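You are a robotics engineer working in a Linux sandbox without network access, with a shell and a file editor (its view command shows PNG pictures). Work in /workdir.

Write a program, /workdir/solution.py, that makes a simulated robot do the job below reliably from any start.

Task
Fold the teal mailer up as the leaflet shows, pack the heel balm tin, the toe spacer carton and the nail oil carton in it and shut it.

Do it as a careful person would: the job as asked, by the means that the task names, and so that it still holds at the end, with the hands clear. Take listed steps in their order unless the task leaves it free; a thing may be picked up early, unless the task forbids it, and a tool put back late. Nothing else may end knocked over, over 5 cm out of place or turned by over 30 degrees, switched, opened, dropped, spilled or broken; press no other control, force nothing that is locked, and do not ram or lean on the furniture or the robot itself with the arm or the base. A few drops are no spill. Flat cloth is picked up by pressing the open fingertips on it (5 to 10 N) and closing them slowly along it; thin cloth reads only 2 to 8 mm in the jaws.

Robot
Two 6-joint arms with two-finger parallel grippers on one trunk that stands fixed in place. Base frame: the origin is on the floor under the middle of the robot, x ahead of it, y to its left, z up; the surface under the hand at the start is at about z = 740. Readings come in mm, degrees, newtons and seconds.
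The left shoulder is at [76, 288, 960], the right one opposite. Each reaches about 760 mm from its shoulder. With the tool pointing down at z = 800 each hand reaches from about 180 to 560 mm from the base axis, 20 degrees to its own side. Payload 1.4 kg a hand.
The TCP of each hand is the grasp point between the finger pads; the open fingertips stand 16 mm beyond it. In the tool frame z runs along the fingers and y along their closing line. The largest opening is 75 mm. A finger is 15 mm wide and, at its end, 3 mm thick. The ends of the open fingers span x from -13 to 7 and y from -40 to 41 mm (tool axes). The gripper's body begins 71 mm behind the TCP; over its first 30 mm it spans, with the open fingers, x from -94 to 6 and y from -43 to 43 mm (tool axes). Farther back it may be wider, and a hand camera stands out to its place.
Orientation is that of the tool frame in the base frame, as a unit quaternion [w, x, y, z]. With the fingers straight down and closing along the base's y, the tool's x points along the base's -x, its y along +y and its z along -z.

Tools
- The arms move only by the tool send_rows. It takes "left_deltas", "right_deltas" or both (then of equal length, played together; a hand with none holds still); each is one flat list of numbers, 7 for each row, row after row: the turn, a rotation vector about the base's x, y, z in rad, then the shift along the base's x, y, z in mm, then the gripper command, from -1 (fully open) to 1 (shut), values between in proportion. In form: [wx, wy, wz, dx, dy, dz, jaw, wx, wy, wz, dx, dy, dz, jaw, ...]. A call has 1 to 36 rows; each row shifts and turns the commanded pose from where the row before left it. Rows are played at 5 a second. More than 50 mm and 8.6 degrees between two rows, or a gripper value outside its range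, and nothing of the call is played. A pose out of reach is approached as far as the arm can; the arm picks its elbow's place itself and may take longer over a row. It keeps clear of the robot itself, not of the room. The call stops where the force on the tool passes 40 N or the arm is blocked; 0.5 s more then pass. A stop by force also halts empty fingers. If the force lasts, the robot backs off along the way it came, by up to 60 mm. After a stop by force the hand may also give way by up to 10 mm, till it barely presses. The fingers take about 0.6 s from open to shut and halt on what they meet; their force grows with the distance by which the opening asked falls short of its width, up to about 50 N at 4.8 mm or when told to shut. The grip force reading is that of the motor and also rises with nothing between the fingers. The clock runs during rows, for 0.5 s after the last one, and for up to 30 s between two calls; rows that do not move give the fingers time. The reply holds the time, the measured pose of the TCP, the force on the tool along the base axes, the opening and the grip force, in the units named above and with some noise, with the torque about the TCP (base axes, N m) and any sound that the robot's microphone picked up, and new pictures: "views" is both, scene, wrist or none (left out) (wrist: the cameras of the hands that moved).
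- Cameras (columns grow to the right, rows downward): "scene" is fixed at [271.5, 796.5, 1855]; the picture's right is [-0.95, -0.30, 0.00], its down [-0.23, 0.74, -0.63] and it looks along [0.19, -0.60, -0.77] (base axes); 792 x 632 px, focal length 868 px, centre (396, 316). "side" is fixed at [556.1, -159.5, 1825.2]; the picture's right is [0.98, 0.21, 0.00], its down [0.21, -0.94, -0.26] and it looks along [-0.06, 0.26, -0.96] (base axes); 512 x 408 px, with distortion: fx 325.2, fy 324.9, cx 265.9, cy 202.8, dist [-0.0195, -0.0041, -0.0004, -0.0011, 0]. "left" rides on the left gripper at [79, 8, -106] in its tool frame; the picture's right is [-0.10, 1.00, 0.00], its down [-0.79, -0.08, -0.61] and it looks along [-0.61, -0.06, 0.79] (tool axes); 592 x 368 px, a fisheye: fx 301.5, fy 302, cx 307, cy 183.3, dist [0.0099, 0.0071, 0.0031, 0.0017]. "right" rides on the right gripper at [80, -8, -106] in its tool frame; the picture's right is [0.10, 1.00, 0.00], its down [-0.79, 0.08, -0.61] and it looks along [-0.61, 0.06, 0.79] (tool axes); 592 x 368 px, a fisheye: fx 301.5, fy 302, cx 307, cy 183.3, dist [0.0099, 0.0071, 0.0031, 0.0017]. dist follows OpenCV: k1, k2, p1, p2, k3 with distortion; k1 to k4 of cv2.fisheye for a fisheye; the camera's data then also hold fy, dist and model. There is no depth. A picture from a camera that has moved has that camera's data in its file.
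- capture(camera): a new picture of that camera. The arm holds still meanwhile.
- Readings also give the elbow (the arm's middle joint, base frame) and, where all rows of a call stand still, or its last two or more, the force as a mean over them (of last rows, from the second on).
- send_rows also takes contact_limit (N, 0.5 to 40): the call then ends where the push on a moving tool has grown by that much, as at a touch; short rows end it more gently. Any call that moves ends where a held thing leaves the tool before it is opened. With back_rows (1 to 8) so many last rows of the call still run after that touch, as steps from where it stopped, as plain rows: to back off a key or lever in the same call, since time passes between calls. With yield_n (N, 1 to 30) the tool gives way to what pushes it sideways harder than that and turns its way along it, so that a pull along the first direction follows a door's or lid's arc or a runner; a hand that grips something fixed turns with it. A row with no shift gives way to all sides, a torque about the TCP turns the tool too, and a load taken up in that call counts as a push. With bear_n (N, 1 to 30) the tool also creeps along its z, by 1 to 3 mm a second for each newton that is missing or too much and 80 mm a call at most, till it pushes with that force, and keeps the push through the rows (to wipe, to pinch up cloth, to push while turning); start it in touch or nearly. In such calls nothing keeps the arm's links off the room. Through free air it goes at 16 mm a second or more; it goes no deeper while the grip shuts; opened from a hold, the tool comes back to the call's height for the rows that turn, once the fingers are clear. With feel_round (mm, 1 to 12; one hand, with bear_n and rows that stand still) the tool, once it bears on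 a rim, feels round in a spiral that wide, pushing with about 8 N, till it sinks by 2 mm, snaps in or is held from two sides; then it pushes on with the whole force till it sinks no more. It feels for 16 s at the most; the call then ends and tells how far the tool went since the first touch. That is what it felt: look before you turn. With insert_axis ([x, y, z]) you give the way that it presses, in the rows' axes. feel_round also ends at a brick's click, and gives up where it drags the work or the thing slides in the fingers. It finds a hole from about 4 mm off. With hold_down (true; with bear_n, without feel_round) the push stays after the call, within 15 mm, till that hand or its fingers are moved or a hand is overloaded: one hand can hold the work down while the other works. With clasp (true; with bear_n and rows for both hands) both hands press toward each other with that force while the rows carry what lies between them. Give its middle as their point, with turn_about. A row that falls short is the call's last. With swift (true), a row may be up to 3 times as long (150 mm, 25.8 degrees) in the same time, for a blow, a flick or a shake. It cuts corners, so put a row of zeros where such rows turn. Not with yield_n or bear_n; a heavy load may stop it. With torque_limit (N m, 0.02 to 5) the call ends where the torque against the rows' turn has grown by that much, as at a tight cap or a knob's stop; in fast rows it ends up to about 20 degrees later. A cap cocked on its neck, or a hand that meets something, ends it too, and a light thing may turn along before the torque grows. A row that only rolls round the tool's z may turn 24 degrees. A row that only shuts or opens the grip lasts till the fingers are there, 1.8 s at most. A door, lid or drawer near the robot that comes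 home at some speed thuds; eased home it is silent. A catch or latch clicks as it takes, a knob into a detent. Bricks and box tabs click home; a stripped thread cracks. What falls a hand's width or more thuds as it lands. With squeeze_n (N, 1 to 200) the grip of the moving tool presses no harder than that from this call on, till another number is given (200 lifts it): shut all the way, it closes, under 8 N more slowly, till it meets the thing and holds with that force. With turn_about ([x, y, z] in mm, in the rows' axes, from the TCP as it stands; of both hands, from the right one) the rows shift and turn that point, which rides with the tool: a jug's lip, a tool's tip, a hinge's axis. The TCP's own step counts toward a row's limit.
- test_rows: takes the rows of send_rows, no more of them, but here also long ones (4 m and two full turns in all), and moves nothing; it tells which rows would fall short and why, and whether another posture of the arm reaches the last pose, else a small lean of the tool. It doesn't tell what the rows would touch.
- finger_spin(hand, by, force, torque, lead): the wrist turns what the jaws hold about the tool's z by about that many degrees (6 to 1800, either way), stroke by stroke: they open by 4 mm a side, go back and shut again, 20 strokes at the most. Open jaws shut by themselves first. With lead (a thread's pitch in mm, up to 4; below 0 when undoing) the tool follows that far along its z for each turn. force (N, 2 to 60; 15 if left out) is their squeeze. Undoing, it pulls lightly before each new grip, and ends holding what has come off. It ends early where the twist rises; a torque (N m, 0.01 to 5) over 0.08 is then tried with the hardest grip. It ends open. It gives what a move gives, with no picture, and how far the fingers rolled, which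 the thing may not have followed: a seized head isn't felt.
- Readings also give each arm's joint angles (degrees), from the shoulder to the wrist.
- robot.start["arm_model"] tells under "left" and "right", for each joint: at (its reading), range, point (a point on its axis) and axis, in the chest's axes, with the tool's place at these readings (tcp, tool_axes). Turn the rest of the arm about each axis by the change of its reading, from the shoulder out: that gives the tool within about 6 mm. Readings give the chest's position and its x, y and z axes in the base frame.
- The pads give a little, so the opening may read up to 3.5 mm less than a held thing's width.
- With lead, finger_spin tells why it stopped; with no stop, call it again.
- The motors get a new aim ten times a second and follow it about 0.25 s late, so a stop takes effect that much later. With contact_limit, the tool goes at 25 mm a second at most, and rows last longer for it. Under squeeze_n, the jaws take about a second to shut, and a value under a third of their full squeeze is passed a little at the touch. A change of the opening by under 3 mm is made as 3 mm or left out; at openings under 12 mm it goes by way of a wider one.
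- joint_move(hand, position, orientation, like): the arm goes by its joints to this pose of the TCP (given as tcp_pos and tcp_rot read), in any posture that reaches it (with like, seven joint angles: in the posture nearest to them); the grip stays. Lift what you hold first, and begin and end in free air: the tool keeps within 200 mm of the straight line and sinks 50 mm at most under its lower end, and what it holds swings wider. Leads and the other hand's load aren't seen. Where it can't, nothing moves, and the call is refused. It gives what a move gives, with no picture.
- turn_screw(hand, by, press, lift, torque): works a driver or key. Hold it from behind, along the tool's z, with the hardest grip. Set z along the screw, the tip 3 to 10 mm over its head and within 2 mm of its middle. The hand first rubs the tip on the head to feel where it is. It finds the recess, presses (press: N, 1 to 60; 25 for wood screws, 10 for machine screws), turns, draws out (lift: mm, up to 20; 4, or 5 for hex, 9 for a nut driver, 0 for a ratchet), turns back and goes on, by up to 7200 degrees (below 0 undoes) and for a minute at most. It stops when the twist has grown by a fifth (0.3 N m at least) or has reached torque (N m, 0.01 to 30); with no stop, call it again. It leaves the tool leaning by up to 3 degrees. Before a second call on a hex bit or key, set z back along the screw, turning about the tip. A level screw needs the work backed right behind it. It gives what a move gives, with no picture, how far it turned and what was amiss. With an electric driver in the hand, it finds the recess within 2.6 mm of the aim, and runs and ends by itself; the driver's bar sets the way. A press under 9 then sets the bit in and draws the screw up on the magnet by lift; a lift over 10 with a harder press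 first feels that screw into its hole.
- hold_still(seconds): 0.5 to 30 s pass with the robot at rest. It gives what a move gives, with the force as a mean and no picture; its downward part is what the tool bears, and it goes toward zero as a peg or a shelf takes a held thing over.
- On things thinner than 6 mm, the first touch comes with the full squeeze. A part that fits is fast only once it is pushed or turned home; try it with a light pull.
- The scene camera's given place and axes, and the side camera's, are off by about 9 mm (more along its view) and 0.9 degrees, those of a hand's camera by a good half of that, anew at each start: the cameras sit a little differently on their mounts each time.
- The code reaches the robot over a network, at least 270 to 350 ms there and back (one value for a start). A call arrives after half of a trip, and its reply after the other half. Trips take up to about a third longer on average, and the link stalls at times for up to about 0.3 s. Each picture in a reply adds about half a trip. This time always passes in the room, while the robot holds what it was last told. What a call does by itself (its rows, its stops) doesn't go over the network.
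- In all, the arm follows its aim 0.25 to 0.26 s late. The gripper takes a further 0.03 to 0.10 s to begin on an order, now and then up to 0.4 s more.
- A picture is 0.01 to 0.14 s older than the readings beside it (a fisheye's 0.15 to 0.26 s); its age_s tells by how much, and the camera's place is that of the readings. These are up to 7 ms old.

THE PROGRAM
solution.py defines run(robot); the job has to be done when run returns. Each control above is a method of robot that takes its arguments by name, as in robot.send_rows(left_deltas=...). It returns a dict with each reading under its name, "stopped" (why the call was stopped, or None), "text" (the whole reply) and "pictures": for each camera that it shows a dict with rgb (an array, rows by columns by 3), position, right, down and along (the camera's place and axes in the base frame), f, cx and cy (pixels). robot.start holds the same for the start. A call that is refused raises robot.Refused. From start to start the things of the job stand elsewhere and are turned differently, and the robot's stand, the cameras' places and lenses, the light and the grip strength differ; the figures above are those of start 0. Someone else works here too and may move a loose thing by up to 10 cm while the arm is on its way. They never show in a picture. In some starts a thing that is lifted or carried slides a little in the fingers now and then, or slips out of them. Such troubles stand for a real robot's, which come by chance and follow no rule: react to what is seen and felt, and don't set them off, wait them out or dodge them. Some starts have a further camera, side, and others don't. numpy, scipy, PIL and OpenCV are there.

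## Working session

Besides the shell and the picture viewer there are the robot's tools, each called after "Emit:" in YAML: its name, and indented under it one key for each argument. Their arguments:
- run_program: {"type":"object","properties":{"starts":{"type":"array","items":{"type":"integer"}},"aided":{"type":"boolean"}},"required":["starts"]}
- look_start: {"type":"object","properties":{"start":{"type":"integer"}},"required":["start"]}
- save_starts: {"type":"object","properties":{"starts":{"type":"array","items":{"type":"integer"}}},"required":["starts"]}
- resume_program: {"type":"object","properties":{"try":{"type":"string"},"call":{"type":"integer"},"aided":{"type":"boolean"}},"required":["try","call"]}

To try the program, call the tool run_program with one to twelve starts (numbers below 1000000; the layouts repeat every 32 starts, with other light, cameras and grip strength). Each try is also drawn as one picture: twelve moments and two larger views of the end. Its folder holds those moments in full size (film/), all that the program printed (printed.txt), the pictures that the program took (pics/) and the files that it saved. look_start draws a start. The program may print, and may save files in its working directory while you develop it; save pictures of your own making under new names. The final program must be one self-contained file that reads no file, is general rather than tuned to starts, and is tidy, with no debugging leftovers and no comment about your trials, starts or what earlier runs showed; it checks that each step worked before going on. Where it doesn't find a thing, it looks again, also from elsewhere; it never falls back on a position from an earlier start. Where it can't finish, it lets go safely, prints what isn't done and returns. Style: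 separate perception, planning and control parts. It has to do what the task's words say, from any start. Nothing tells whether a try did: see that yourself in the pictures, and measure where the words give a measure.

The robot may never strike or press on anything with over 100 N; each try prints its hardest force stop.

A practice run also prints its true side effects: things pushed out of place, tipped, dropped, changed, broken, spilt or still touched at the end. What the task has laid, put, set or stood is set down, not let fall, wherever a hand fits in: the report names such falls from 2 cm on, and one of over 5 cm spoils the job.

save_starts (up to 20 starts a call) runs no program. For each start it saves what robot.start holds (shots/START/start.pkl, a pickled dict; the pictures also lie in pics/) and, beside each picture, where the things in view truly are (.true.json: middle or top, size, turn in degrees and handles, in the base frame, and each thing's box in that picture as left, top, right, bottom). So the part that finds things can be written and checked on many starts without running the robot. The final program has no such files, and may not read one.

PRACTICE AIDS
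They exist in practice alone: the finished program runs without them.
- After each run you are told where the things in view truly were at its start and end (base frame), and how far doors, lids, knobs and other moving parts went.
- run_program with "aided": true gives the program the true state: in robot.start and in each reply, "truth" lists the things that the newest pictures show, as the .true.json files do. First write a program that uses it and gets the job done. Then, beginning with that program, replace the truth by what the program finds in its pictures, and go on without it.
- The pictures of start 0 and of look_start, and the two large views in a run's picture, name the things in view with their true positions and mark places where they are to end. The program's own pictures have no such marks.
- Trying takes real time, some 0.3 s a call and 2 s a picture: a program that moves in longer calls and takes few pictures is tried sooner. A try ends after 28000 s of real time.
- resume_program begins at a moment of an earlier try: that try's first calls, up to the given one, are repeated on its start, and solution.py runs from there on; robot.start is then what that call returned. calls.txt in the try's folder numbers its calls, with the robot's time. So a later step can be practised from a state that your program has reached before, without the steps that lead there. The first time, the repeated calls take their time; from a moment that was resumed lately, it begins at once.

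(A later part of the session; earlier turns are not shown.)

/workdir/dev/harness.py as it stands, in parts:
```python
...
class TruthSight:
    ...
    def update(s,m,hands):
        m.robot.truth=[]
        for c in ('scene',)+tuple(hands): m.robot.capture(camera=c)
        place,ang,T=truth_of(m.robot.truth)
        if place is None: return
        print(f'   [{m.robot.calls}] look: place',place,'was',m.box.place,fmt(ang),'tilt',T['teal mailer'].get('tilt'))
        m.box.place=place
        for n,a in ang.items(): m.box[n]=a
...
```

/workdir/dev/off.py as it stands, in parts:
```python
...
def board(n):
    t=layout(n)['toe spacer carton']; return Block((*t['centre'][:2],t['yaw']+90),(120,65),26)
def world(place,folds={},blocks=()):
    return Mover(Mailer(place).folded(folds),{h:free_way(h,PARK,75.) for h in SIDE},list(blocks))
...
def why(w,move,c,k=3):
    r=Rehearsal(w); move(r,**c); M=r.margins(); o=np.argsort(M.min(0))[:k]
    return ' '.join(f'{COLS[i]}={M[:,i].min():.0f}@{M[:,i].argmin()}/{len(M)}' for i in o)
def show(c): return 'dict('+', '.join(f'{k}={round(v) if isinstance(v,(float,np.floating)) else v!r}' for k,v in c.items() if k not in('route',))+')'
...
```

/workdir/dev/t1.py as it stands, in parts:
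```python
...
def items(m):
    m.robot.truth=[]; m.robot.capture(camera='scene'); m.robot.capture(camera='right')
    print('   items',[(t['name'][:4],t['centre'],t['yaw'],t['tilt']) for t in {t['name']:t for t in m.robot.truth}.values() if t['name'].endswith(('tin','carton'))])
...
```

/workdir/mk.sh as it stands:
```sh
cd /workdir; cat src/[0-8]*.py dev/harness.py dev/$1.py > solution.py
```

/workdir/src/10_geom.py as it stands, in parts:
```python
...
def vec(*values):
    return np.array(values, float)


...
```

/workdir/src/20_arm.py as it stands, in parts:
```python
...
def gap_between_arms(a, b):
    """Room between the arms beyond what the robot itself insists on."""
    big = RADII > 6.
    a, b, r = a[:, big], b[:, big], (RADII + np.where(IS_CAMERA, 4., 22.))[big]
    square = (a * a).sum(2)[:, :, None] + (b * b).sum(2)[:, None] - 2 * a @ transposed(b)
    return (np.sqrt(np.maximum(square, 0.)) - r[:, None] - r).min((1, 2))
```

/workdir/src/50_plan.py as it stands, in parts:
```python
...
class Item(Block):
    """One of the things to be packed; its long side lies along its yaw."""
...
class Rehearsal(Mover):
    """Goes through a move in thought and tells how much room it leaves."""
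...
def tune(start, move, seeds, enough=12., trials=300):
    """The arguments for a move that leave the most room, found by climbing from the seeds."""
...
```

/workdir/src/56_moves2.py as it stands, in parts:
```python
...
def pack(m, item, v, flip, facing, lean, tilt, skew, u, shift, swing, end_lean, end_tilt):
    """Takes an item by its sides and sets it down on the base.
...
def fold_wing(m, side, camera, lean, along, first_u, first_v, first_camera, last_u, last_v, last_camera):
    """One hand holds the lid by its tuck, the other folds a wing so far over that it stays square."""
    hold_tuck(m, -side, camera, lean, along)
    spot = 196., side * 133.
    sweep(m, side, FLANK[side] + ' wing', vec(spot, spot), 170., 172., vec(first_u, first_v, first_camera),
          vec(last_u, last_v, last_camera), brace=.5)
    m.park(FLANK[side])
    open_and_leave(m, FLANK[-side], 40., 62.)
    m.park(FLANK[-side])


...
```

```bash
cd /workdir; cat dev/harness.py dev/t1.py dev/off.py dev/runlib.py dev/pic.py dev/lay.py dev/cam.py dev/fake.py; ls runs; du -sh runs; df -h /workdir
```

```text
# ---- dev harness (appended to src) ----
import pickle, os, time, traceback, copy
np.set_printoptions(precision=1,suppress=True,linewidth=200)
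TRUTH_NAME={'front':'front wall','back':'back wall','lid':'lid','tuck':'tuck'}
for _f in ('left','right'):
    TRUTH_NAME.update({f'{_f} front ear':f'{_f} front ear',f'{_f} back ear':f'{_f} back ear',f'{_f} outer':f'{_f} outer wall',f'{_f} top':f'{_f} wall top',f'{_f} inner':f'{_f} inner wall',f'{_f} wing':f'{_f} lid wing'})
SHORT={n:''.join(w[0] for w in n.split()).upper() if ' ' in n else n[:2] for n in INDEX}
def truth_of(things):
    T={}
    for t in things: T.setdefault(t['name'],t)
    ang={n:T['teal mailer '+k]['now'] for n,k in TRUTH_NAME.items() if 'teal mailer '+k in T and 'now' in T['teal mailer '+k]}
    for k in T:
        if k.startswith('teal mailer tuck'): ang['tuck']=T[k]['now']
    place=None
    if 'teal mailer' in T:
        m=T['teal mailer']; A=[(0,0)];B=[m['centre'][:2]]
        for k,uv in (('front wall',(-61.5,0)),('back wall',(61.5,0)),('left outer wall',(0,103)),('right outer wall',(0,-103))):
            if 'teal mailer '+k in T: A.append(uv);B.append(T['teal mailer '+k]['pivot'][:2])
        A=np.array(A,float);B=np.array(B,float); yaw=m['yaw']+90.
        if len(A)>=4:
            a=A-A.mean(0);b=B-B.mean(0); y2=np.degrees(np.arctan2((a[:,0]*b[:,1]-a[:,1]*b[:,0]).sum(),(a*b).sum()))
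            yaw=yaw+np.clip(wrap(y2-yaw),-.5,.5)
        c=B.mean(0)-rz(yaw)[:2,:2]@A.mean(0); place=vec(*c,wrap(yaw))
    return place,ang,T
DIG=0
def fmt(ang,all=False): return ' '.join(f'{SHORT[n]}={a:.{DIG}f}' for n,a in ang.items() if all or abs(a)>1.5)
class Recorder:
    def __init__(s,robot,first): s.robot=robot; s.start=robot.start; s.calls=first; s.log=[]; s.Refused=robot.Refused; s.truth=[]
    def __getattr__(s,name):
        f=getattr(s.robot,name)
        def g(*a,**k):
            r=f(*a,**k); s.calls+=1
            s.log.append((s.calls,name,k,{x:y for x,y in r.items() if x!='pictures'},list(r.get('pictures',{}))))
            extra=[l for l in r.get('text','').split('\n') if not re.match(r'(time_s|left_|right_|chest|right joints|left joints)',l)]
            if any(extra) and name in('send_rows','hold_still'): print('   TEXT',s.calls,extra)
            if r.get('pictures'): s.truth=list(r.get('truth',[]))+s.truth
            return r
        return g
class TruthSight:
    def __init__(s): s.offsets={'left':vec(.3,-1.1,1.9,-2.5,.5,2.5),'right':vec(.9,1.5,-2,1.6,2.6,-3.7)}
    def update(s,m,hands):
        m.robot.truth=[]
        for c in ('scene',)+tuple(hands): m.robot.capture(camera=c)
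        place,ang,T=truth_of(m.robot.truth)
        if place is None: return
        print(f'   [{m.robot.calls}] look: place',place,'was',m.box.place,fmt(ang),'tilt',T['teal mailer'].get('tilt'))
        m.box.place=place
        for n,a in ang.items(): m.box[n]=a
class DevHands(Hands):
    verbose=True; snap=(); marks=None
    def save(s):
        s.marks[s.robot.calls]=pickle.dumps({k:v for k,v in s.__dict__.items() if k not in('robot','marks','verbose','snap')})
    def note(s,hand,tag):
        T,o=frame_of(s.box.place)
        if s.verbose: print(f'{s.robot.calls} {tag} {hand[0]} at',s.here(hand)[0],'short',s.shortfall(hand)@T,'F',vec(*s.reading[hand+'_force'])@T,'w',s.reading[hand+'_width'])
    split=False
    def move(s,hand,*ways,**k):
        if s.split and len(ways)>1:
            for w in ways: s.move(hand,w,**k)
            return
        try: super().move(hand,*ways,**k)
        finally: s.note(hand,'move')
        if s.snap: s.peek(*s.snap)
        s.save()
    def peek(s,*cams):
        s.robot.truth=[]
        for c in cams: s.robot.capture(camera=c)
        place,ang,T=truth_of(s.robot.truth)
        print(f"     [{s.robot.calls}] true",place,fmt({n:a for n,a in ang.items() if n in getattr(s,"watch",ang)},True),'tilt',T.get('teal mailer',{}).get('tilt'),'| plan',fmt({n:s.box[n] for n in getattr(s,'watch',())},True))
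    def travel(s,hand,goal):
        try: super().travel(hand,goal)
        finally: s.note(hand,'travel')
        s.save()
    def look(s,*a,**k):
        super().look(*a,**k); s.save()
def dev_run(robot,script,resume=None,sight=None):
    rec=Recorder(robot,resume[1] if resume else 0)
    m=DevHands(rec,sight() if sight else TruthSight()); m.marks={}
    if resume:
        d=[x for x in os.listdir('/workdir/runs') if x.startswith(resume[0])][0]
        marks=pickle.load(open(f'/workdir/runs/{d}/marks.pkl','rb'))
        m.marks={k:v for k,v in marks.items() if k<=resume[1]}
        m.__dict__.update(Unp(marks[max(m.marks)]).load()); m.reading=robot.start
        for w in m.stance.values(): w.touch=w.touch if isinstance(w.touch,dict) else dict.fromkeys(w.touch,1)
    try: script(m)
    except Exception: print(traceback.format_exc()[-700:])
    finally:
        pickle.dump(m.marks,open('marks.pkl','wb')); pickle.dump(rec.log,open('log.pkl','wb')); print('calls',rec.calls,'time',m.reading['time_s'])
import io
class Pk(pickle.Pickler):
    def reducer_override(s,o):
        if not isinstance(o,type) and type(o).__name__ in globals() and globals()[type(o).__name__] is type(o): return (list,(),None,iter([]),None) if False else (dict,([('__cls__',type(o).__name__),('d',o.__dict__)],))
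        return NotImplemented
def _dumps(o):
    b=io.BytesIO(); Pk(b).dump(o); return b.getvalue()
def _revive(o):
    if isinstance(o,dict):
        if '__cls__' in o:
            x=object.__new__(globals()[o['__cls__']]); x.__dict__.update(_revive(o['d'])); return x
        return {k:_revive(v) for k,v in o.items()}
    if isinstance(o,(list,tuple)): return type(o)(_revive(v) for v in o)
    return o
class Unp:
    def __init__(s,b): s.b=b
    def load(s): return _revive(pickle.loads(s.b))
DevHands.save=lambda s:s.marks.__setitem__(s.robot.calls,_dumps({k:v for k,v in s.__dict__.items() if k not in('robot','marks','verbose','snap','reading','split')}))
def do(m,move,seeds,enough=12.,trials=200,**fixed):
    t=time.time(); seeds=[{**s,**fixed} for s in (seeds if isinstance(seeds,list) else [seeds])]
    c,least=tune(m,move,seeds,enough,trials)
    print(f'== {move.__name__} from call {m.robot.calls} room {least:.0f} ({time.time()-t:.1f}s)',{k:round(v) for k,v in c.items() if isinstance(v,(float,int,np.floating))})
    return move(m,**c)
DIG=0
def item(name,half,h,sq,place):
    it=Item(name,half,h,sq); it.place=vec(*place); it.top=8.+h; return it
def items(m):
    m.robot.truth=[]; m.robot.capture(camera='scene'); m.robot.capture(camera='right')
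    print('   items',[(t['name'][:4],t['centre'],t['yaw'],t['tilt']) for t in {t['name']:t for t in m.robot.truth}.values() if t['name'].endswith(('tin','carton'))])
def script(m):
    I=[item('toe',(38,21),17,8,(524,-285,137)),item('nail',(42,15),18,8,(473,-340,142)),item('tin',(25,25),17,10,(579,-226,132))]
    m.blocks[0].top=8.; m.blocks+=I; m.start_afresh('right')
    m.verbose=True
    b=do(m,pack,dict(lean=38, tilt=0, skew=0, u=-6, shift=1, swing=0, end_lean=-4, end_tilt=0),enough=10,item=I[0],v=-5,facing=180,flip=0); m.blocks.append(b); items(m)
    m.verbose=False
    b=do(m,pack,dict(lean=40, tilt=0, skew=0, u=0, shift=-3, swing=0, end_lean=-4, end_tilt=-6),enough=10,item=I[1],v=50,facing=180,flip=0); m.blocks.append(b); items(m)
    b=do(m,pack,dict(lean=9, tilt=0, skew=7, u=-3, shift=-2, swing=1, end_lean=9, end_tilt=-3),enough=5,item=I[2],v=-56,facing=-90,flip=135); m.blocks.append(b); items(m)
    m.park('right'); m.look('right'); del m.blocks[1:]
    m.verbose=True; m.snap=('scene','left','right'); m.watch=('lid','tuck','left wing','right wing')
    do(m,fold_wing,dict(lean=54, along=52, first_u=3, first_v=33, first_camera=220, last_u=-53, last_v=-15, last_camera=249, side=1, camera=-1))
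    do(m,fold_wing,dict(lean=48, along=53, first_u=-1, first_v=46, first_camera=144, last_u=-53, last_v=27, last_camera=257, side=-1, camera=1))
    do(m,fold_tuck,dict(lean=50, along=-17, lid=-22, side=-1, camera=-1, angle=115),enough=8)
    m.park('right'); m.look('right')
    do(m,shut_lid,dict(lean=22, along=22, first_tilt=40, stop_u=13, stop_v=48, stop_camera=159, side=-1, camera=-1),enough=10)
    m.park('left'); m.park('right'); m.look('left','right')
def run(robot): dev_run(robot,script,('036',294))
"""offline helpers"""
import glob,sys,time,pickle,json
for f in sorted(glob.glob('/workdir/src/[0-8]*.py')): exec(compile(open(f).read(),f,'exec'))
np.set_printoptions(precision=1,suppress=True,linewidth=200)
sys.path.insert(0,'/workdir/dev')
from lay import EDGE,layout
COLS=['Lik','Lbox','Ltab','Lblk','Ltrunk','Rik','Rbox','Rtab','Rblk','Rtrunk','arms']
def board(n):
    t=layout(n)['toe spacer carton']; return Block((*t['centre'][:2],t['yaw']+90),(120,65),26)
def world(place,folds={},blocks=()):
    return Mover(Mailer(place).folded(folds),{h:free_way(h,PARK,75.) for h in SIDE},list(blocks))
def start_place(n):
    m=layout(n)['teal mailer']; return (*m['centre'][:2],m['yaw']+90)
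def why(w,move,c,k=3):
    r=Rehearsal(w); move(r,**c); M=r.margins(); o=np.argsort(M.min(0))[:k]
    return ' '.join(f'{COLS[i]}={M[:,i].min():.0f}@{M[:,i].argmin()}/{len(M)}' for i in o)
def show(c): return 'dict('+', '.join(f'{k}={round(v) if isinstance(v,(float,np.floating)) else v!r}' for k,v in c.items() if k not in('route',))+')'
def search(w,move,fixed,n=60,trials=250,enough=20,seed=0,keep=None):
    rng=np.random.default_rng(seed); seeds=[]
    for i in range(n):
        c={k:rng.uniform(*v) for k,v in move.limits.items()}
        c.update({k:(v[rng.integers(len(v))] if isinstance(v,tuple) else v) for k,v in fixed.items()}); seeds.append(c)
    return tune(w,move,seeds,enough,trials)
def draw(box,hands,az,el,size=(300,270),k=.62,ctr=(0,0,80),label=''):
    f=rz(az)@ry(el)@X; r=rz(az)@-Y; d=np.cross(f,r); im=np.full((size[1],size[0],3),255,np.uint8)
    pr=lambda P:np.round((np.c_[(P-ctr)@r,(P-ctr)@d]*k+np.array(size)/2)*8).astype(np.int32)
    it=[]; Rs,ps=panel_frames(box.angles); T,o=frame_of(box.place)
    for i,pn in enumerate(PANELS):
        P=pn.corners@Rs[i].T+ps[i]; it.append(((P@f).mean()+(1000 if P[:,2].max()<3 else 0),pr(P),(200,200,90)))
    bp=lambda x,y,z:[(a,b,c) for a in x for b in y for c in z]
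    lv=((16,-6,3),(0,-20,7),(-20,-48,14),(-30,-62,18),(-45,-94,24),(-62,-94,24))
    for (p,R,w),col in zip(hands,((90,90,230),(240,110,110))):
        parts=[bp((x0,7),(s*w/2,s*(w/2+t0)),(z0,))+bp((x1,7),(s*w/2,s*(w/2+t1)),(z1,)) for s in (1,-1) for (z0,x0,t0),(z1,x1,t1) in zip(lv,lv[1:])]
        parts+=[bp((-94,6),(-43,43),(-62,-85)),[(-44+33*np.cos(a),33*np.sin(a),z) for a in np.arange(8)*np.pi/4 for z in (-85,-200)],bp((-15,),(-6,6),(-128,-140))+bp((75,),(-6,6),(-108,-120)),bp((70,95),(-18,18),(-98,-124))]
        for P in parts:
            P=(np.array(P,float)@R.T+p-o)@T; it.append(((P@f).mean(),cv2.convexHull(pr(P))[:,0],col))
    for _,poly,col in sorted(it,key=lambda t:-t[0]):
        ov=im.copy(); cv2.fillPoly(ov,[poly],col,cv2.LINE_AA,3); im=cv2.addWeighted(im,.4,ov,.6,0); cv2.polylines(im,[poly],True,(40,40,40),1,cv2.LINE_AA,3)
    cv2.putText(im,label,(2,12),0,.42,(0,0,0),1); return im
def film(w,move,c,idx=None,views=((-90,0),(0,89)),out='/workdir/v/f.png',n=6):
    r=Rehearsal(w); move(r,**c); M=r.margins()
    pl,an=(np.concatenate([s[k] for s in r.samples]) for k in('places','angles')); H={h:[np.concatenate(x) for x in zip(*(s[h] for s in r.samples))] for h in SIDE}
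    idx=idx or np.linspace(0,len(pl)-1,n).astype(int)
    cv2.imwrite(out,np.vstack([np.hstack([draw(Mailer(pl[i],an[i]),[(H[h][0][i],H[h][1][i],H[h][2][i]) for h in SIDE],*v,label=f'{i} {COLS[M[i].argmin()]} {M[i].min():.0f}') for i in idx]) for v in views]))
def go(w,move,fixed,seeds=None,**k):
    if seeds: c,l=tune(w,move,[{**x,**fixed} for x in seeds],k.get('enough',16),k.get('trials',150))
    else: c,l=search(w,move,fixed,**{**dict(n=30,trials=120,enough=16),**k})
    print(move.__name__,show(c),round(l),why(w,move,c)); go.c=c
    r=Rehearsal(w); move(r,**c); return r
def route(a,b,bulge=0,n=6):
    a,b=vec(*a),vec(*b); return [a+(b-a)*s+vec(0,bulge*np.sin(np.pi*s),0) for s in np.arange(1,n+1)/n]
import pickle,glob,json,cv2,numpy as np,os
def rundir(r): return sorted(glob.glob(f'/workdir/runs/{int(r):03d}_*'))[0]
def load_log(r):
    """list of (call,name,args,reply,{camera:file})"""
    d=rundir(r); log=pickle.load(open(d+'/log.pkl','rb')); out=[]
    files=sorted(glob.glob(d+'/pics/*.png')); first=os.path.basename(files[0])[:3]
    need=sum(len(e[4]) for e in log); files=files[len(files)-need:] if need else []
    for c,name,k,rep,cams in log:
        pics={}
        for cam in cams:
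            f=next(f for f in files if f.endswith(cam+'.png')); files.remove(f); pics[cam]=f
        out.append((c,name,k,rep,pics))
    return out
def picture(f):
    P=json.load(open(f[:-4]+'.json')); P['rgb']=cv2.imread(f)[...,::-1].copy(); return P
# pic.py RUN cols scale crop(x0,y0,x1,y1 or -) calls...
import sys; sys.path.insert(0,'/workdir/dev')
from runlib import *
log=load_log(sys.argv[1]); cols,sc=int(sys.argv[2]),float(sys.argv[3]); crop=None if sys.argv[4]=='-' else [int(x) for x in sys.argv[4].split(',')]
ims=[]
for c in sys.argv[5:]:
    e=next(e for e in log if e[0]>=int(c) and e[4])
    for cam,f in e[4].items():
        im=cv2.imread(f)
        if crop and cam=='scene': im=im[crop[1]:crop[3],crop[0]:crop[2]]
        k=sc if cam=='scene' or not crop else (crop[3]-crop[1])*sc/im.shape[0]
        im=cv2.resize(im,None,fx=k,fy=k,interpolation=cv2.INTER_AREA if k<1 else cv2.INTER_CUBIC); cv2.putText(im,str(e[0]),(3,14),0,.5,(0,0,255),1); ims.append(im)
rows=[ims[i:i+cols] for i in range(0,len(ims),cols)]
rows=[np.hstack([cv2.copyMakeBorder(i,0,max(j.shape[0] for j in r)-i.shape[0],0,2,0) for i in r]) for r in rows]
W=max(r.shape[1] for r in rows); cv2.imwrite('/workdir/v/a.png',np.vstack([cv2.copyMakeBorder(r,0,2,0,W-r.shape[1],0) for r in rows]))
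import json,numpy as np
EDGE=[214,238,162,222,298,214,258,218,258,258,162,190,254,254,218,218,210,306,366,250,162,262,366,290,266,266,254,254,198,198,210,214]
def layout(n):
    o={}
    for c in ('scene','side','left','right'):
        t=json.load(open(f'/workdir/shots/{n}/pics/000_{c}.true.json'))
        t=t if isinstance(t,list) else t['things']
        for x in t: o.setdefault(x['name'],x)
    return o
import numpy as np, cv2
class Cam:
    def __init__(s,P):
        s.rgb=P['rgb']; s.pos=np.array(P['position'],float)
        U,_,V=np.linalg.svd(np.c_[P['right'],P['down'],P['along']]); s.R=U@V
        s.f=np.array([P['f'],P.get('fy',P['f'])]); s.c=np.array([P['cx'],P['cy']]); s.model=P.get('model'); s.k=np.array(P.get('dist',np.zeros(5)))
    def pix(s,X):
        if s.model=='fisheye':
            r=np.hypot(X[...,0],X[...,1])+1e-9; t=np.arctan2(r,X[...,2]); t2=t*t; k=s.k
            n=X[...,:2]*(t*(1+t2*(k[0]+t2*(k[1]+t2*(k[2]+t2*k[3]))))/r)[...,None]
        else:
            n=X[...,:2]/X[...,2:]
            if s.model:
                k=s.k; x,y=n[...,0],n[...,1]; r2=x*x+y*y; g=1+r2*(k[0]+r2*(k[1]+r2*k[4]))
                n=np.stack([x*g+2*k[2]*x*y+k[3]*(r2+2*x*x),y*g+k[2]*(r2+2*y*y)+2*k[3]*x*y],-1)
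        return n*s.f+s.c-0.5
    def proj(s,X): return s.pix((np.asarray(X,float)-s.pos)@s.R)
    def rect(s,o,ex,ey,xr,yr,k):
        a,b=np.meshgrid(np.arange(xr[0],xr[1],1/k),np.arange(yr[0],yr[1],1/k))
        uv=s.proj(np.array(o)+a[...,None]*np.array(ex)+b[...,None]*np.array(ey)).astype(np.float32)
        return cv2.remap(s.rgb,uv[...,0],uv[...,1],cv2.INTER_CUBIC)
def grid(im,xr,yr,k,st=10,lab=20):
    im=im.copy();ov=im.copy()
    for x in range(int(np.ceil(xr[0]/st))*st,xr[1],st):
        X=int((x-xr[0])*k); cv2.line(ov,(X,0),(X,im.shape[0]),(255,255,0),1)
        if x%lab==0: cv2.putText(im,str(x),(X+1,12),0,0.38,(255,0,0),1);cv2.putText(ov,str(x),(X+1,12),0,0.38,(255,0,0),1)
    for y in range(int(np.ceil(yr[0]/st))*st,yr[1],st):
        Y=int((y-yr[0])*k); cv2.line(ov,(0,Y),(im.shape[1],Y),(255,255,0),1)
        if y%lab==0: cv2.putText(im,str(y),(1,Y-1),0,0.38,(255,0,0),1);cv2.putText(ov,str(y),(1,Y-1),0,0.38,(255,0,0),1)
    return cv2.addWeighted(im,0.75,ov,0.25,0)
def wr(n,im): cv2.imwrite(n,im[...,::-1])
"""dry run: python3 dev/fake.py START"""
import sys,pickle,os,numpy as np
from scipy.spatial.transform import Rotation as Ro
G={'__name__':'sol'}; exec(compile(open('/workdir/solution.py').read(),'solution.py','exec'),G)
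class Fake:
    class Refused(Exception): pass
    def __init__(s,start):
        s.pose={}; s.start=start; s.t=0; s.n=0; s.m=None
    def rep(s):
        r=dict(time_s=s.t,stopped=None,text='',pictures={},truth=[])
        for h in G['SIDE']:
            p,R=s.pose.get(h,s.m.commanded[h]); q=Ro.from_matrix(R).as_quat()
            r.update({h+'_tcp_pos':list(p),h+'_tcp_rot':[q[3],*q[:3]],h+'_force':[0,0,0],h+'_width':s.m.stance[h].opening})
        return r
    def send_rows(s,left_deltas=None,right_deltas=None,**k):
        for d in (left_deltas,right_deltas):
            if d is not None:
                d=np.reshape(d,(-1,7)); assert 1<=len(d)<=36 and np.linalg.norm(d[:,:3],axis=1).max()<np.radians(8.6) and np.linalg.norm(d[:,3:6],axis=1).max()<50; n=len(d)
        for h,d in (('left',left_deltas),('right',right_deltas)):
            if d is not None:
                p,R=s.pose.get(h,s.m.commanded[h])
                for r in np.reshape(d,(-1,7)): p=p+r[3:6]; R=Ro.from_rotvec(r[:3]).as_matrix()@R
                s.pose[h]=p,R
        s.t+=.2*n+.85; return s.rep()
    def capture(s,camera): s.t+=.6; return s.rep()
    def hold_still(s,seconds): s.t+=seconds; return s.rep()
f=Fake(pickle.load(open(f'/workdir/shots/{sys.argv[1]}/start.pkl','rb')))
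init=G['DevHands'].__init__
def _init(self,*a): init(self,*a); f.m=self; self.verbose=len(sys.argv)>2
G['DevHands'].__init__=_init; G['DevHands'].check_grip=lambda *a,**k:None; G['DevHands'].until_clicks=lambda s,c,a:a[:1]; G['DRY']=True
os.chdir('/tmp'); G['run'](f)
003_start0
004_start0
005_start0
006_start0
007_start0
008_start0
009_start0
010_start0
011_start0
012_start0
013_start0
014_start0
015_start0
016_start0
017_start0
018_start0
019_start0
020_start0
021_start0
022_start0
023_start0
024_start0
025_start0
026_start0
027_start0
028_start0
029_start0
030_start0
031_start0
032_start0
033_start0
034_start0
035_start0
036_start0
037_start0
038_start0
618M	runs
Filesystem      Size  Used Avail Use% Mounted on
/dev/vda        252G  2.2G   79G   3% /
```

```bash
cd /workdir; ls runs/038_start0 runs/038_start0/film; tail -40 runs/038_start0/printed.txt | cut -c1-220
```

```text
runs/038_start0:
calls.txt
film
film.png
log.pkl
marks.pkl
pics
printed.txt
solution.py

runs/038_start0/film:
00_412s.png
01_444s.png
02_486s.png
03_512s.png
04_533s.png
05_554s.png
06_579s.png
07_599s.png
08_617s.png
09_643s.png
10_656s.png
11_674s.png
   [404] look: place [398.8  79.9   7. ] was [398.  81.   6.] ba=90 LT=82 LW=95 RFE=90 RBE=90 RO=90 RT=79 RI=101 RW=95 tilt 0
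405 move r at [ 61.4  17.  213.9] short [ 3.1 -3.   1.7] F [0.5 0.7 0.9] w 2.2
     [408] true [398.8  79.8   7. ] li=-0 LW=95 RW=95 tu=0 tilt 0 | plan li=0 tu=-0 LW=95 RW=95
409 move r at [ 61.9  17.  213.9] short [ 2.7 -2.8  2.5] F [ 0.3 -0.4  7.8] w 2.2
     [412] true [398.8  79.8   7. ] li=-0 LW=95 RW=95 tu=1 tilt 0 | plan li=0 tu=0 LW=95 RW=95
413 move r at [ 76.5  17.  173.6] short [ 5.7 -2.7 -0.7] F [-0.1 -0.8  8.1] w 2.2
     [416] true [401.   78.8   8.3] li=3 LW=95 RW=95 tu=106 tilt 14 | plan li=-22 tu=115 LW=95 RW=95
417 move r at [ 35.7  17.  198.7] short [-0.1 -4.8 -0.7] F [ 0.2 -0.7  4.3] w 2.2
     [420] true [398.   78.7   7.9] li=-1 LW=95 RW=95 tu=64 tilt 0 | plan li=-0 tu=60 LW=95 RW=95
421 move r at [ 35.7  17.  198.7] short [ 2.7 -3.2  2.9] F [ 0.6 -0.3 -2.6] w 40.3
     [424] true [398.   78.7   7.9] li=0 LW=95 RW=95 tu=58 tilt 0 | plan li=-0 tu=60 LW=95 RW=95
425 move r at [  1.1 -30.5 218.4] short [-1.7 -1.7 -1.5] F [ 2.8  4.  -1.2] w 40.3
     [428] true [398.   78.5   7.8] li=0 LW=95 RW=95 tu=58 tilt 0 | plan li=-0 tu=60 LW=95 RW=95
429 travel r at [-171.  -421.3  222.3] short [ 1.1 -1.1 -2.2] F [-2.4  1.2 -2.5] w 40.3
   [431] look: place [398.   78.7   7.9] was [398.8  79.9   7. ] fr=90 ba=90 LFE=90 LBE=90 LO=90 LT=82 LI=97 LW=95 RFE=90 RT=79 tu=58 tilt 0
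== shut_lid from call 431 room 13 (0.0s) {'lean': 22, 'along': 22, 'first_tilt': 40, 'stop_u': 13, 'stop_v': 48, 'stop_camera': 159, 'side': -1, 'camera': -1}
432 travel r at [ 35.4  22.  237. ] short [ 3.6 -5.3 -0.4] F [-1.7 -2.3 -0.3] w 34.1
   [434] look: place [398.   78.7   7.9] was [398.   78.7   7.9] fr=90 ba=90 LFE=90 LO=90 LT=82 LI=97 LW=95 RT=79 RI=101 RW=95 tu=58 tilt 0
435 move r at [-49.1  22.  128.6] short [ -9.1  -5.6 -13.9] F [0.8 0.7 4.8] w 34.1
     [438] true [398.   78.7   7.9] li=38 LW=95 RW=95 tu=94 tilt 0 | plan li=46 tu=84 LW=95 RW=95
439 travel l at [88.2 22.  79.9] short [ 1.4  5.6 -1.6] F [-4.7  0.4  0.7] w 0.0
   [441] look: place [398.   78.7   7.9] was [398.   78.7   7.9] fr=90 ba=91 li=38 LO=90 LT=82 LI=97 LW=95 RT=79 RI=101 RW=95 tu=94 tilt 0
442 move l at [63.9 22.  49.9] short [1.3 1.  3.1] F [ 6.5 -0.7 -2.4] w 0.0
     [445] true [398.   78.7   7.9] li=38 LW=95 RW=95 tu=93 tilt 0 | plan li=38 tu=94 LW=95 RW=95
446 move r at [-44.7  22.   95.6] short [ -8.8  -2.6 -15.9] F [-3.1  0.6  5.5] w 34.8
     [449] true [398.   78.5   7.8] li=46 LW=95 RW=95 tu=128 tilt 0 | plan li=57 tu=118 LW=95 RW=95
450 move r at [-51.3  22.   71. ] short [-13.2  -0.2 -20.6] F [-4.2 -2.1  3.9] w 33.9
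     [453] true [396.   77.    8.4] li=53 LW=95 RW=95 tu=136 tilt 0 | plan li=70 tu=114 LW=95 RW=95
454 move r at [-37.7  22.   81.2] short [-3.  -0.3  1.3] F [-1.5 -2.5  3.1] w 45.5
     [457] true [392.3  77.3   9. ] li=80 LW=95 RW=95 tu=98 tilt 0 | plan li=80 tu=98 LW=95 RW=95
458 move l at [86.9 22.  79.9] short [ 2.2 -2.4  0.8] F [-8.8  0.8  0.2] w 0.0
     [461] true [392.3  77.3   9. ] li=80 LW=95 RW=95 tu=98 tilt 0 | plan li=80 tu=98 LW=95 RW=95
462 move r at [-39.1  22.   63.9] short [ -4.6   0.7 -13.9] F [-4.8 -3.6 21.5] w 48.6
     [465] true [392.3  77.3   9. ] li=80 LW=95 RW=96 tu=98 tilt 0 | plan li=90 tu=90 LW=95 RW=95
466 move r at [-46.8   7.  110.2] short [-0.9  0.8  0.2] F [ 3.5  4.1 -1.2] w 48.4
     [469] true [392.3  77.3   9. ] li=80 LW=95 RW=95 tu=97 tilt 0 | plan li=90 tu=90 LW=95 RW=95
470 travel l at [-78.1 293.8 222.3] short [ 2.3 -2.1  2.4] F [ 2.1 -1.   0.8] w 0.0
471 travel r at [-176.3 -417.6  222.3] short [ 1.8  1.9 -4.1] F [ 1.3 -0.4  0.3] w 48.4
   [474] look: place [392.4  77.2   9.1] was [398.   78.7   7.9] fr=89 ba=90 li=80 LO=90 LT=82 LI=97 LW=95 RFE=90 RO=90 RT=79 tu=97 tilt 0
calls 474 time 672.6
```

View /workdir/start0/pics/000_scene.png

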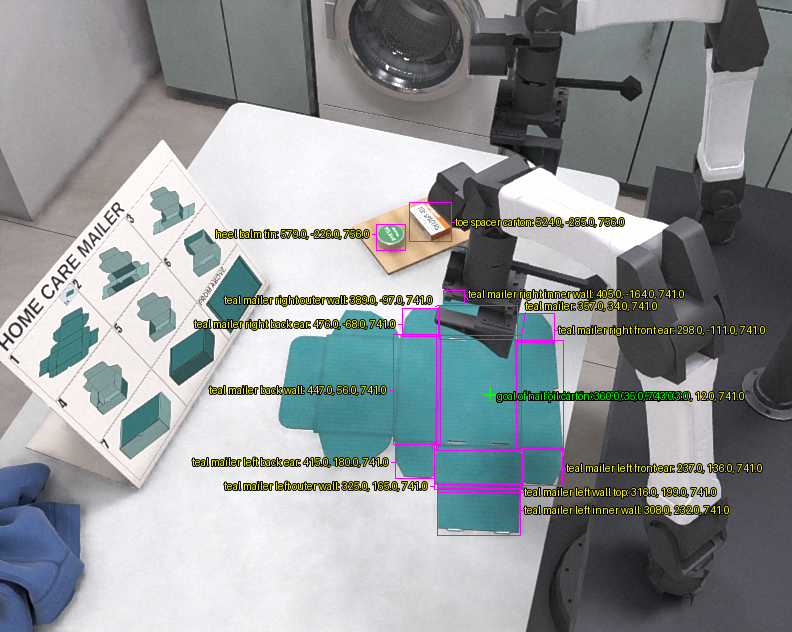

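```bash
cd /workdir; sed -i 's/np.where(IS_CAMERA, 4., 22.)/np.where(IS_CAMERA, 4., 12.)/' src/20_arm.py
sed -i 's/170., 172., vec(first_u/170., 167., vec(first_u/' src/56_moves2.py
cat > dev/e10.py <<'E'
exec(open('/workdir/dev/off.py').read())
def item(name,half,h,sq,place):
    it=Item(name,half,h,sq); it.place=vec(*place); it.top=8.+h; return it
F={'front':90,'back':90}
for f in('left','right'): F.update({f+' front ear':90,f+' back ear':90,f+' outer':90,f+' top':85,f+' inner':95})
I=[item('toe',(38,21),17,8,(524,-285,137)),item('nail',(42,15),18,8,(473,-340,142)),item('tin',(25,25),17,10,(579,-226,132))]
b=board(0); b.top=8
w=world((400,85,4),F,[b]+I)
for it,v,sd in ((I[1],58,dict(lean=40, tilt=0, skew=0, u=0, shift=0, swing=0, end_lean=-4, end_tilt=-12,facing=180,flip=0)),(I[0],9,dict(lean=38, tilt=0, skew=0, u=-6, shift=1, swing=0, end_lean=-4, end_tilt=0,facing=180,flip=0)),(I[2],-45,dict(lean=9, tilt=0, skew=7, u=-3, shift=-2, swing=1, end_lean=9, end_tilt=-3,facing=-90,flip=135))):
    c,l=tune(w,pack,[dict(sd,item=it,v=v)],12,200); print(show({k:x for k,x in c.items() if k!='item'}),l,why(w,pack,c))
    r=Rehearsal(w); blk=pack(r,**c); w.blocks=r.blocks+[blk]
E
python3 dev/e10.py
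```

```text
dict(lean=40, tilt=1, skew=0, u=-5, shift=-5, swing=1, end_lean=-5, end_tilt=-11, facing=180, flip=0, v=58) 10.774444580078125 Rbox=11@15/22 Rblk=23@3/22 Lik=26@0/22
dict(lean=42, tilt=-9, skew=5, u=-7, shift=-6, swing=1, end_lean=-8, end_tilt=4, facing=180, flip=0, v=9) 12.67862319946289 Rbox=13@15/22 Rblk=16@17/22 Lik=26@0/22
dict(lean=26, tilt=2, skew=-8, u=10, shift=-1, swing=0, end_lean=6, end_tilt=12, facing=-90, flip=135, v=-45) 3.121000289916992 Rbox=3@17/22 Lik=26@0/22 Rik=28@0/22
```

```bash
cd /workdir; sed -i 's/item=I\[0\],v=-5,/item=I[0],v=6,/; s/item=I\[1\],v=50,/item=I[1],v=57,/; s/item=I\[2\],v=-56,/item=I[2],v=-43,/; s/m.verbose=True; m.snap=.*/m.watch=("lid","tuck","left wing","right wing")/; s/    do(m,shut_lid/    m.verbose=True; m.snap=("scene","left"); do(m,shut_lid/' dev/t1.py; sed -i '0,/m.verbose=True/s//m.verbose=False/' dev/t1.py; sh mk.sh t1; python3 dev/fake.py 0 | cut -c1-200
```

```text
== pack from call 294 room 14 (0.1s) {'lean': 38, 'tilt': 0, 'skew': 0, 'u': -6, 'shift': 1, 'swing': 0, 'end_lean': -4, 'end_tilt': 0, 'v': 6, 'facing': 180, 'flip': 0}
   items []
== pack from call 307 room 5 (1.6s) {'lean': 42, 'tilt': -3, 'skew': -3, 'u': -4, 'shift': 4, 'swing': 9, 'end_lean': -4, 'end_tilt': -7, 'v': 57, 'facing': 180, 'flip': 0}
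   items []
== pack from call 320 room 4 (1.4s) {'lean': 21, 'tilt': 3, 'skew': -4, 'u': 10, 'shift': -2, 'swing': 1, 'end_lean': 7, 'end_tilt': 11, 'v': -43, 'facing': -90, 'flip': 135}
   items []
== fold_wing from call 336 room 20 (0.0s) {'lean': 54, 'along': 52, 'first_u': 3, 'first_v': 33, 'first_camera': 220, 'last_u': -53, 'last_v': -15, 'last_camera': 249, 'side': 1, 'camera': -1}
== fold_wing from call 350 room 17 (0.0s) {'lean': 48, 'along': 53, 'first_u': -1, 'first_v': 46, 'first_camera': 144, 'last_u': -53, 'last_v': 27, 'last_camera': 257, 'side': -1, 'camera': 1}
== fold_tuck from call 364 room 12 (0.0s) {'lean': 50, 'along': -17, 'lid': -22, 'side': -1, 'camera': -1, 'angle': 115}
== shut_lid from call 376 room 14 (0.0s) {'lean': 22, 'along': 22, 'first_tilt': 40, 'stop_u': 13, 'stop_v': 48, 'stop_camera': 159, 'side': -1, 'camera': -1}
377 travel r at [ 33.6  22.  235.8] short [-0.3 -3.  -0.5] F [0. 0. 0.] w 34.0
380 move r at [-49.3  22.  126.5] short [-1.7 10.8 11.9] F [0. 0. 0.] w 34.0
     [382] true None  tilt None | plan li=46 tu=86 LW=90 RW=90
383 travel l at [87.7 22.  79.9] short [0.2 3.3 4.9] F [0. 0. 0.] w 0.0
386 move l at [64.7 22.  49.9] short [ 0.5  3.1 -6. ] F [0. 0. 0.] w 0.0
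     [388] true None  tilt None | plan li=46 tu=86 LW=90 RW=90
389 move r at [-43.1  22.   97.5] short [-10.6  21.1   9.7] F [0. 0. 0.] w 34.0
     [391] true None  tilt None | plan li=57 tu=118 LW=90 RW=90
392 move r at [-50.  22.  73.] short [-14.5  13.4  -0.9] F [0. 0. 0.] w 34.0
     [394] true None  tilt None | plan li=70 tu=114 LW=90 RW=90
395 move r at [-36.3  22.   82.9] short [13.3 10.3 22.7] F [0. 0. 0.] w 45.0
     [397] true None  tilt None | plan li=80 tu=98 LW=90 RW=90
398 move l at [87.7 22.  79.9] short [-0.7 -2.   0.7] F [0. 0. 0.] w 0.0
     [400] true None  tilt None | plan li=80 tu=98 LW=90 RW=90
401 move r at [-38.   22.   65.7] short [37.6 38.9 60.2] F [0. 0. 0.] w 48.0
     [403] true None  tilt None | plan li=90 tu=90 LW=90 RW=90
404 move r at [-45.7   7.  111.9] short [ 0.8  2.8 -4.1] F [0. 0. 0.] w 48.0
     [406] true None  tilt None | plan li=90 tu=90 LW=90 RW=90
407 travel l at [-98.8 282.3 222.3] short [ 4.5 -1.6 -1.6] F [0. 0. 0.] w 0.0
408 travel r at [-153.4 -433.8  222.3] short [ 4.5  0.3 -1.6] F [0. 0. 0.] w 48.0
calls 411 time 225.4999999999998
```

Emit:
resume_program:
  try: "036_start0"
  call: 294
  aided: true

```text
start 0: the program ran to its end; ended at 648 s after 119 calls; force stops 0; side effects: none; picture: runs/039_start0/film.png
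truly, at the start (base frame, mm): teal mailer middle [357.0, 34.0, 741.0], turned -76.0 degrees; heel balm tin middle [579.0, -226.0, 756.0], turned 132.0 degrees; teal mailer inside top [360.0, 35.0, 743.0], turned -76.0 degrees; toe spacer carton middle [524.0, -285.0, 756.0], turned 137.0 degrees; nail oil carton middle [473.0, -340.0, 757.0], turned 142.0 degrees; teal mailer front wall middle [266.0, 12.0, 741.0], turned to 0.0 degrees (shut 90.0, open 0.0); teal mailer left outer wall middle [325.0, 165.0, 741.0], turned to 0.0 degrees (shut 90.0, open 0.0); teal mailer left front ear middle [237.0, 136.0, 741.0], turned to -0.0 degrees (shut 90.0, open 0.0); teal mailer back wall middle [447.0, 56.0, 741.0], turned to -0.0 degrees (shut 90.0, open 0.0); teal mailer left wall top middle [316.0, 199.0, 741.0], turned to 0.0 degrees (shut 90.0, open 0.0); teal mailer left back ear middle [415.0, 180.0, 741.0], turned to 0.0 degrees (shut 90.0, open 0.0); teal mailer left inner wall middle [308.0, 232.0, 741.0], turned to 0.0 degrees (shut 90.0, open 0.0); teal mailer right outer wall middle [389.0, -97.0, 741.0], turned to 0.0 degrees (shut 90.0, open 0.0); teal mailer right front ear middle [298.0, -111.0, 741.0], turned to -0.0 degrees (shut 90.0, open 0.0); teal mailer right inner wall middle [405.0, -164.0, 741.0], turned to 0.0 degrees (shut 90.0, open 0.0); teal mailer right back ear middle [476.0, -68.0, 741.0], turned to 0.0 degrees (shut 90.0, open 0.0)
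truly, at the end (base frame, mm): teal mailer middle [385.0, 79.0, 741.0], turned -83.0 degrees; heel balm tin middle [400.0, 20.0, 752.0], turned 137.0 degrees; teal mailer inside top [389.0, 79.0, 743.0], turned -83.0 degrees; toe spacer carton middle [390.0, 79.0, 751.0], turned -170.0 degrees; nail oil carton middle [388.0, 136.0, 752.0], turned -163.0 degrees; teal mailer left wall top middle [372.0, 178.0, 805.0], turned to 82.3 degrees (shut 90.0, open 0.0); teal mailer left outer wall middle [372.0, 181.0, 773.0], turned to 89.6 degrees (shut 90.0, open 0.0); teal mailer left lid wing middle [373.0, 170.0, 779.0], turned to 89.1 degrees (shut 90.0, open 0.0); teal mailer left inner wall middle [372.0, 174.0, 774.0], turned to 96.9 degrees (shut 90.0, open 0.0); order board middle [526.0, -283.0, 744.0], turned 137.0 degrees; teal mailer lid middle [385.0, 79.0, 802.0], turned to 91.1 degrees (shut 90.0, open 0.0); teal mailer front wall middle [323.0, 71.0, 773.0], turned to 89.2 degrees (shut 90.0, open 0.0); teal mailer tuck flap middle [326.0, 71.0, 772.0], turned to 88.5 degrees (shut 90.0, open 0.0); teal mailer back wall middle [445.0, 86.0, 773.0], turned to 91.1 degrees (shut 90.0, open 0.0); teal mailer right wall top middle [398.0, -21.0, 805.0], turned to 78.6 degrees (shut 90.0, open 0.0); teal mailer right outer wall middle [398.0, -24.0, 773.0], turned to 89.7 degrees (shut 90.0, open 0.0)
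truly, parts that move: teal mailer front wall turns from 90 (shut) to 0 (open) degrees: 0 at the start, 0 to 89.4 on the way, 89.2 at the end; teal mailer left outer wall turns from 90 (shut) to 0 (open) degrees: 0 at the start, 0 to 89.6 on the way, 89.6 at the end; teal mailer left front ear turns from 90 (shut) to 0 (open) degrees: -0 at the start, -0 to 89.5 on the way, 89.5 at the end; teal mailer back wall turns from 90 (shut) to 0 (open) degrees: -0 at the start, -0 to 91.2 on the way, 91.1 at the end; teal mailer left wall top turns from 90 (shut) to 0 (open) degrees: 0 at the start, 0 to 82.3 on the way, 82.3 at the end; teal mailer left back ear turns from 90 (shut) to 0 (open) degrees: 0 at the start, 0 to 89.6 on the way, 89.6 at the end; teal mailer left inner wall turns from 90 (shut) to 0 (open) degrees: 0 at the start, 0 to 97 on the way, 96.9 at the end; teal mailer right outer wall turns from 90 (shut) to 0 (open) degrees: 0 at the start, 0 to 89.7 on the way, 89.7 at the end
] look: place [393.7  81.4   6. ] was [396.   83.9   4.6] fr=89 ba=90 LFE=90 LO=90 LT=82 LI=97 LW=87 RT=79 RW=86 tu=54 tilt 0
== shut_lid from call 378 room 14 (0.0s) {'lean': 22, 'along': 22, 'first_tilt': 40, 'stop_u': 13, 'stop_v': 48, 'stop_camera': 159, 'side': -1, 'camera': -1}
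379 travel r at [ 33.   22.  238.1] short [ 3.4 -4.8  1.3] F [-1.  -2.1  0.6] w 34.1
   [381] look: place [393.7  81.4   6. ] was [393.7  81.4   6. ] fr=89 ba=90 LFE=90 LO=90 LT=82 LI=97 LW=87 RT=79 RI=101 RW=86 tu=54 tilt 0
382 move r at [-50.7  22.  129.9] short [ -8.6  -4.5 -14.2] F [0.5 1.3 3.6] w 34.1
     [384] true [393.7  81.4   6. ] li=37 LW=87 RW=87 tu=89 tilt 0 | plan li=46 tu=80 LW=87 RW=86
385 travel l at [88.  22.  79.9] short [ 3.8  1.3 -1.1] F [-4.3  0.8  0.1] w 0.0
   [387] look: place [393.7  81.4   6. ] was [393.7  81.4   6. ] fr=89 ba=91 li=38 LFE=90 LO=90 LT=82 LI=97 LW=87 RT=79 RW=87 tu=89 tilt 0
388 move l at [63.9 22.  49.9] short [-0.   0.1 -0.7] F [ 4.5 -0.5 -1.3] w 0.0
     [390] true [393.7  81.4   6. ] li=38 LW=87 RW=87 tu=89 tilt 0 | plan li=38 tu=89 LW=87 RW=87
391 move r at [-44.7  22.   95.6] short [ -7.9  -1.5 -16.6] F [-2.9  3.5  5. ] w 34.5
     [393] true [393.3  81.1   5.7] li=45 LW=88 RW=88 tu=128 tilt 0 | plan li=57 tu=118 LW=87 RW=87
394 move r at [-51.3  22.   71. ] short [-11.4   1.6 -16.8] F [-3.4 -1.   5.5] w 32.3
     [396] true [391.1  79.2   6.3] li=55 LW=88 RW=88 tu=137 tilt 0 | plan li=70 tu=114 LW=87 RW=87
397 move r at [-37.7  22.   81.2] short [-2.4  1.3 -0.6] F [-1.4 -1.6  3.3] w 45.1
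     [399] true [386.8  79.2   6.9] li=78 LW=89 RW=89 tu=99 tilt 0 | plan li=80 tu=98 LW=87 RW=87
400 move l at [86.9 22.  79.9] short [ 0.3  0.8 -2.9] F [-7.1  1.   0.3] w 0.0
     [402] true [386.9  78.9   7.1] li=78 LW=89 RW=89 tu=99 tilt 0 | plan li=80 tu=98 LW=87 RW=87
403 move r at [-39.1  22.   63.9] short [1.  3.8 1.6] F [-3.1 -2.9 15.5] w 48.4
     [405] true [384.9  78.4   7.1] li=91 LW=89 RW=89 tu=89 tilt 0 | plan li=90 tu=90 LW=87 RW=87
406 move r at [-46.8   7.  110.2] short [0.1 1.7 0.3] F [1.6 3.2 0.5] w 48.2
     [408] true [384.9  78.7   7.1] li=91 LW=89 RW=89 tu=88 tilt 0 | plan li=90 tu=90 LW=87 RW=87
409 travel l at [-83.7 288.  222.3] short [ 1.1  0.1 -1. ] F [ 2.  -1.1  1.2] w 0.0
410 travel r at [-158.5 -426.3  222.3] short [ 2.3 -0.9 -1.3] F [1.9 1.  0.9] w 48.2
   [413] look: place [385.   78.6   7.2] was [393.7  81.4   6. ] fr=89 ba=91 li=91 LFE=90 LO=90 LT=82 LI=97 LW=89 RO=90 RT=79 tu=88 tilt 0
calls 413 time 646.9
```

```bash
cd /workdir; head -20 runs/039_start0/printed.txt | cut -c1-250; ls runs/039_start0/film
```

```text
== pack from call 294 room 14 (0.0s) {'lean': 38, 'tilt': 0, 'skew': 0, 'u': -6, 'shift': 1, 'swing': 0, 'end_lean': -4, 'end_tilt': 0, 'v': 6, 'facing': 180, 'flip': 0}
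   [297] look: place [400.3  85.    4. ] was [400.5  85.1   4.4] LO=90 LT=82 LI=97 RFE=90 RBE=90 RO=90 RT=79 RI=101 tilt 0
   [303] look: place [400.4  85.    4.3] was [400.3  85.    4. ] fr=89 ba=90 LO=90 LT=82 LI=97 RO=90 RT=79 RI=101 tilt 0
   items [('heel', [579.0, -226.0, 756.0], 132.0, 0), ('toe ', [405.0, 86.0, 751.0], -173.0, 0), ('nail', [473.0, -340.0, 757.0], 142.0, 0)]
== pack from call 307 room 5 (1.4s) {'lean': 42, 'tilt': -3, 'skew': -3, 'u': -4, 'shift': 4, 'swing': 9, 'end_lean': -4, 'end_tilt': -7, 'v': 57, 'facing': 180, 'flip': 0}
   [310] look: place [400.7  86.    4. ] was [400.4  85.    4.3] LO=90 LT=82 LI=97 RFE=90 RO=90 RT=79 RI=101 tilt 0
   [316] look: place [400.6  86.2   4.2] was [400.7  86.    4. ] fr=89 ba=90 LO=90 LT=82 LI=97 RFE=90 RO=90 RT=79 RI=101 tilt 0
   items [('heel', [579.0, -225.0, 756.0], 132.0, 0), ('toe ', [405.0, 86.0, 751.0], -173.0, 0), ('nail', [406.0, 142.0, 752.0], -166.0, 0)]
== pack from call 320 room 3 (1.4s) {'lean': 23, 'tilt': 7, 'skew': 2, 'u': 10, 'shift': -6, 'swing': -7, 'end_lean': 11, 'end_tilt': 5, 'v': -43, 'facing': -90, 'flip': 135}
   [323] look: place [401.3  85.    4. ] was [400.6  86.2   4.2] LO=90 LT=82 LI=97 RFE=90 RBE=90 RO=90 RT=79 RI=101 tilt 0
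   [329] look: place [401.4  85.2   4.2] was [401.3  85.    4. ] fr=89 ba=90 LT=82 RFE=90 RBE=90 RO=90 RT=79 RI=101 tilt 0
   items [('heel', [410.0, 26.0, 752.0], 133.0, 0), ('toe ', [404.0, 85.0, 751.0], -174.0, 0), ('nail', [405.0, 141.0, 752.0], -166.0, 0)]
   [336] look: place [399.7  85.1   3.7] was [401.4  85.2   4.2] fr=89 ba=90 LFE=90 LBE=90 LO=90 LT=82 LI=97 RT=79 tilt 0
== fold_wing from call 336 room 19 (0.0s) {'lean': 54, 'along': 52, 'first_u': 3, 'first_v': 33, 'first_camera': 220, 'last_u': -53, 'last_v': -15, 'last_camera': 249, 'side': 1, 'camera': -1}
   [339] look: place [399.6  84.9   3.6] was [399.7  85.1   3.7] fr=89 ba=90 LT=82 RFE=90 RO=90 RT=79 RI=101 tilt 0
   [345] look: place [399.3  84.3   4. ] was [399.6  84.9   3.6] ba=90 LO=90 LT=82 LI=97 RBE=90 RT=79 RI=101 tilt 0
== fold_wing from call 351 room 17 (0.0s) {'lean': 48, 'along': 53, 'first_u': -1, 'first_v': 46, 'first_camera': 144, 'last_u': -53, 'last_v': 27, 'last_camera': 257, 'side': -1, 'camera': 1}
   [354] look: place [397.7  84.1   4.4] was [399.3  84.3   4. ] fr=89 ba=90 LFE=90 LO=90 LT=82 LI=97 LW=87 RT=79 tilt 0
   [359] look: place [396.9  83.9   5. ] was [397.7  84.1   4.4] ba=90 LBE=90 LO=90 LT=82 LI=97 LW=87 RO=90 RT=79 RI=101 tilt 0
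== fold_tuck from call 365 room 11 (0.0s) {'lean': 50, 'along': -17, 'lid': -22, 'side': -1, 'camera': -1, 'angle': 115}
00_412s.png
01_438s.png
02_458s.png
03_487s.png
04_499s.png
05_540s.png
06_578s.png
07_613s.png
08_620s.png
09_630s.png
10_635s.png
11_648s.png
```

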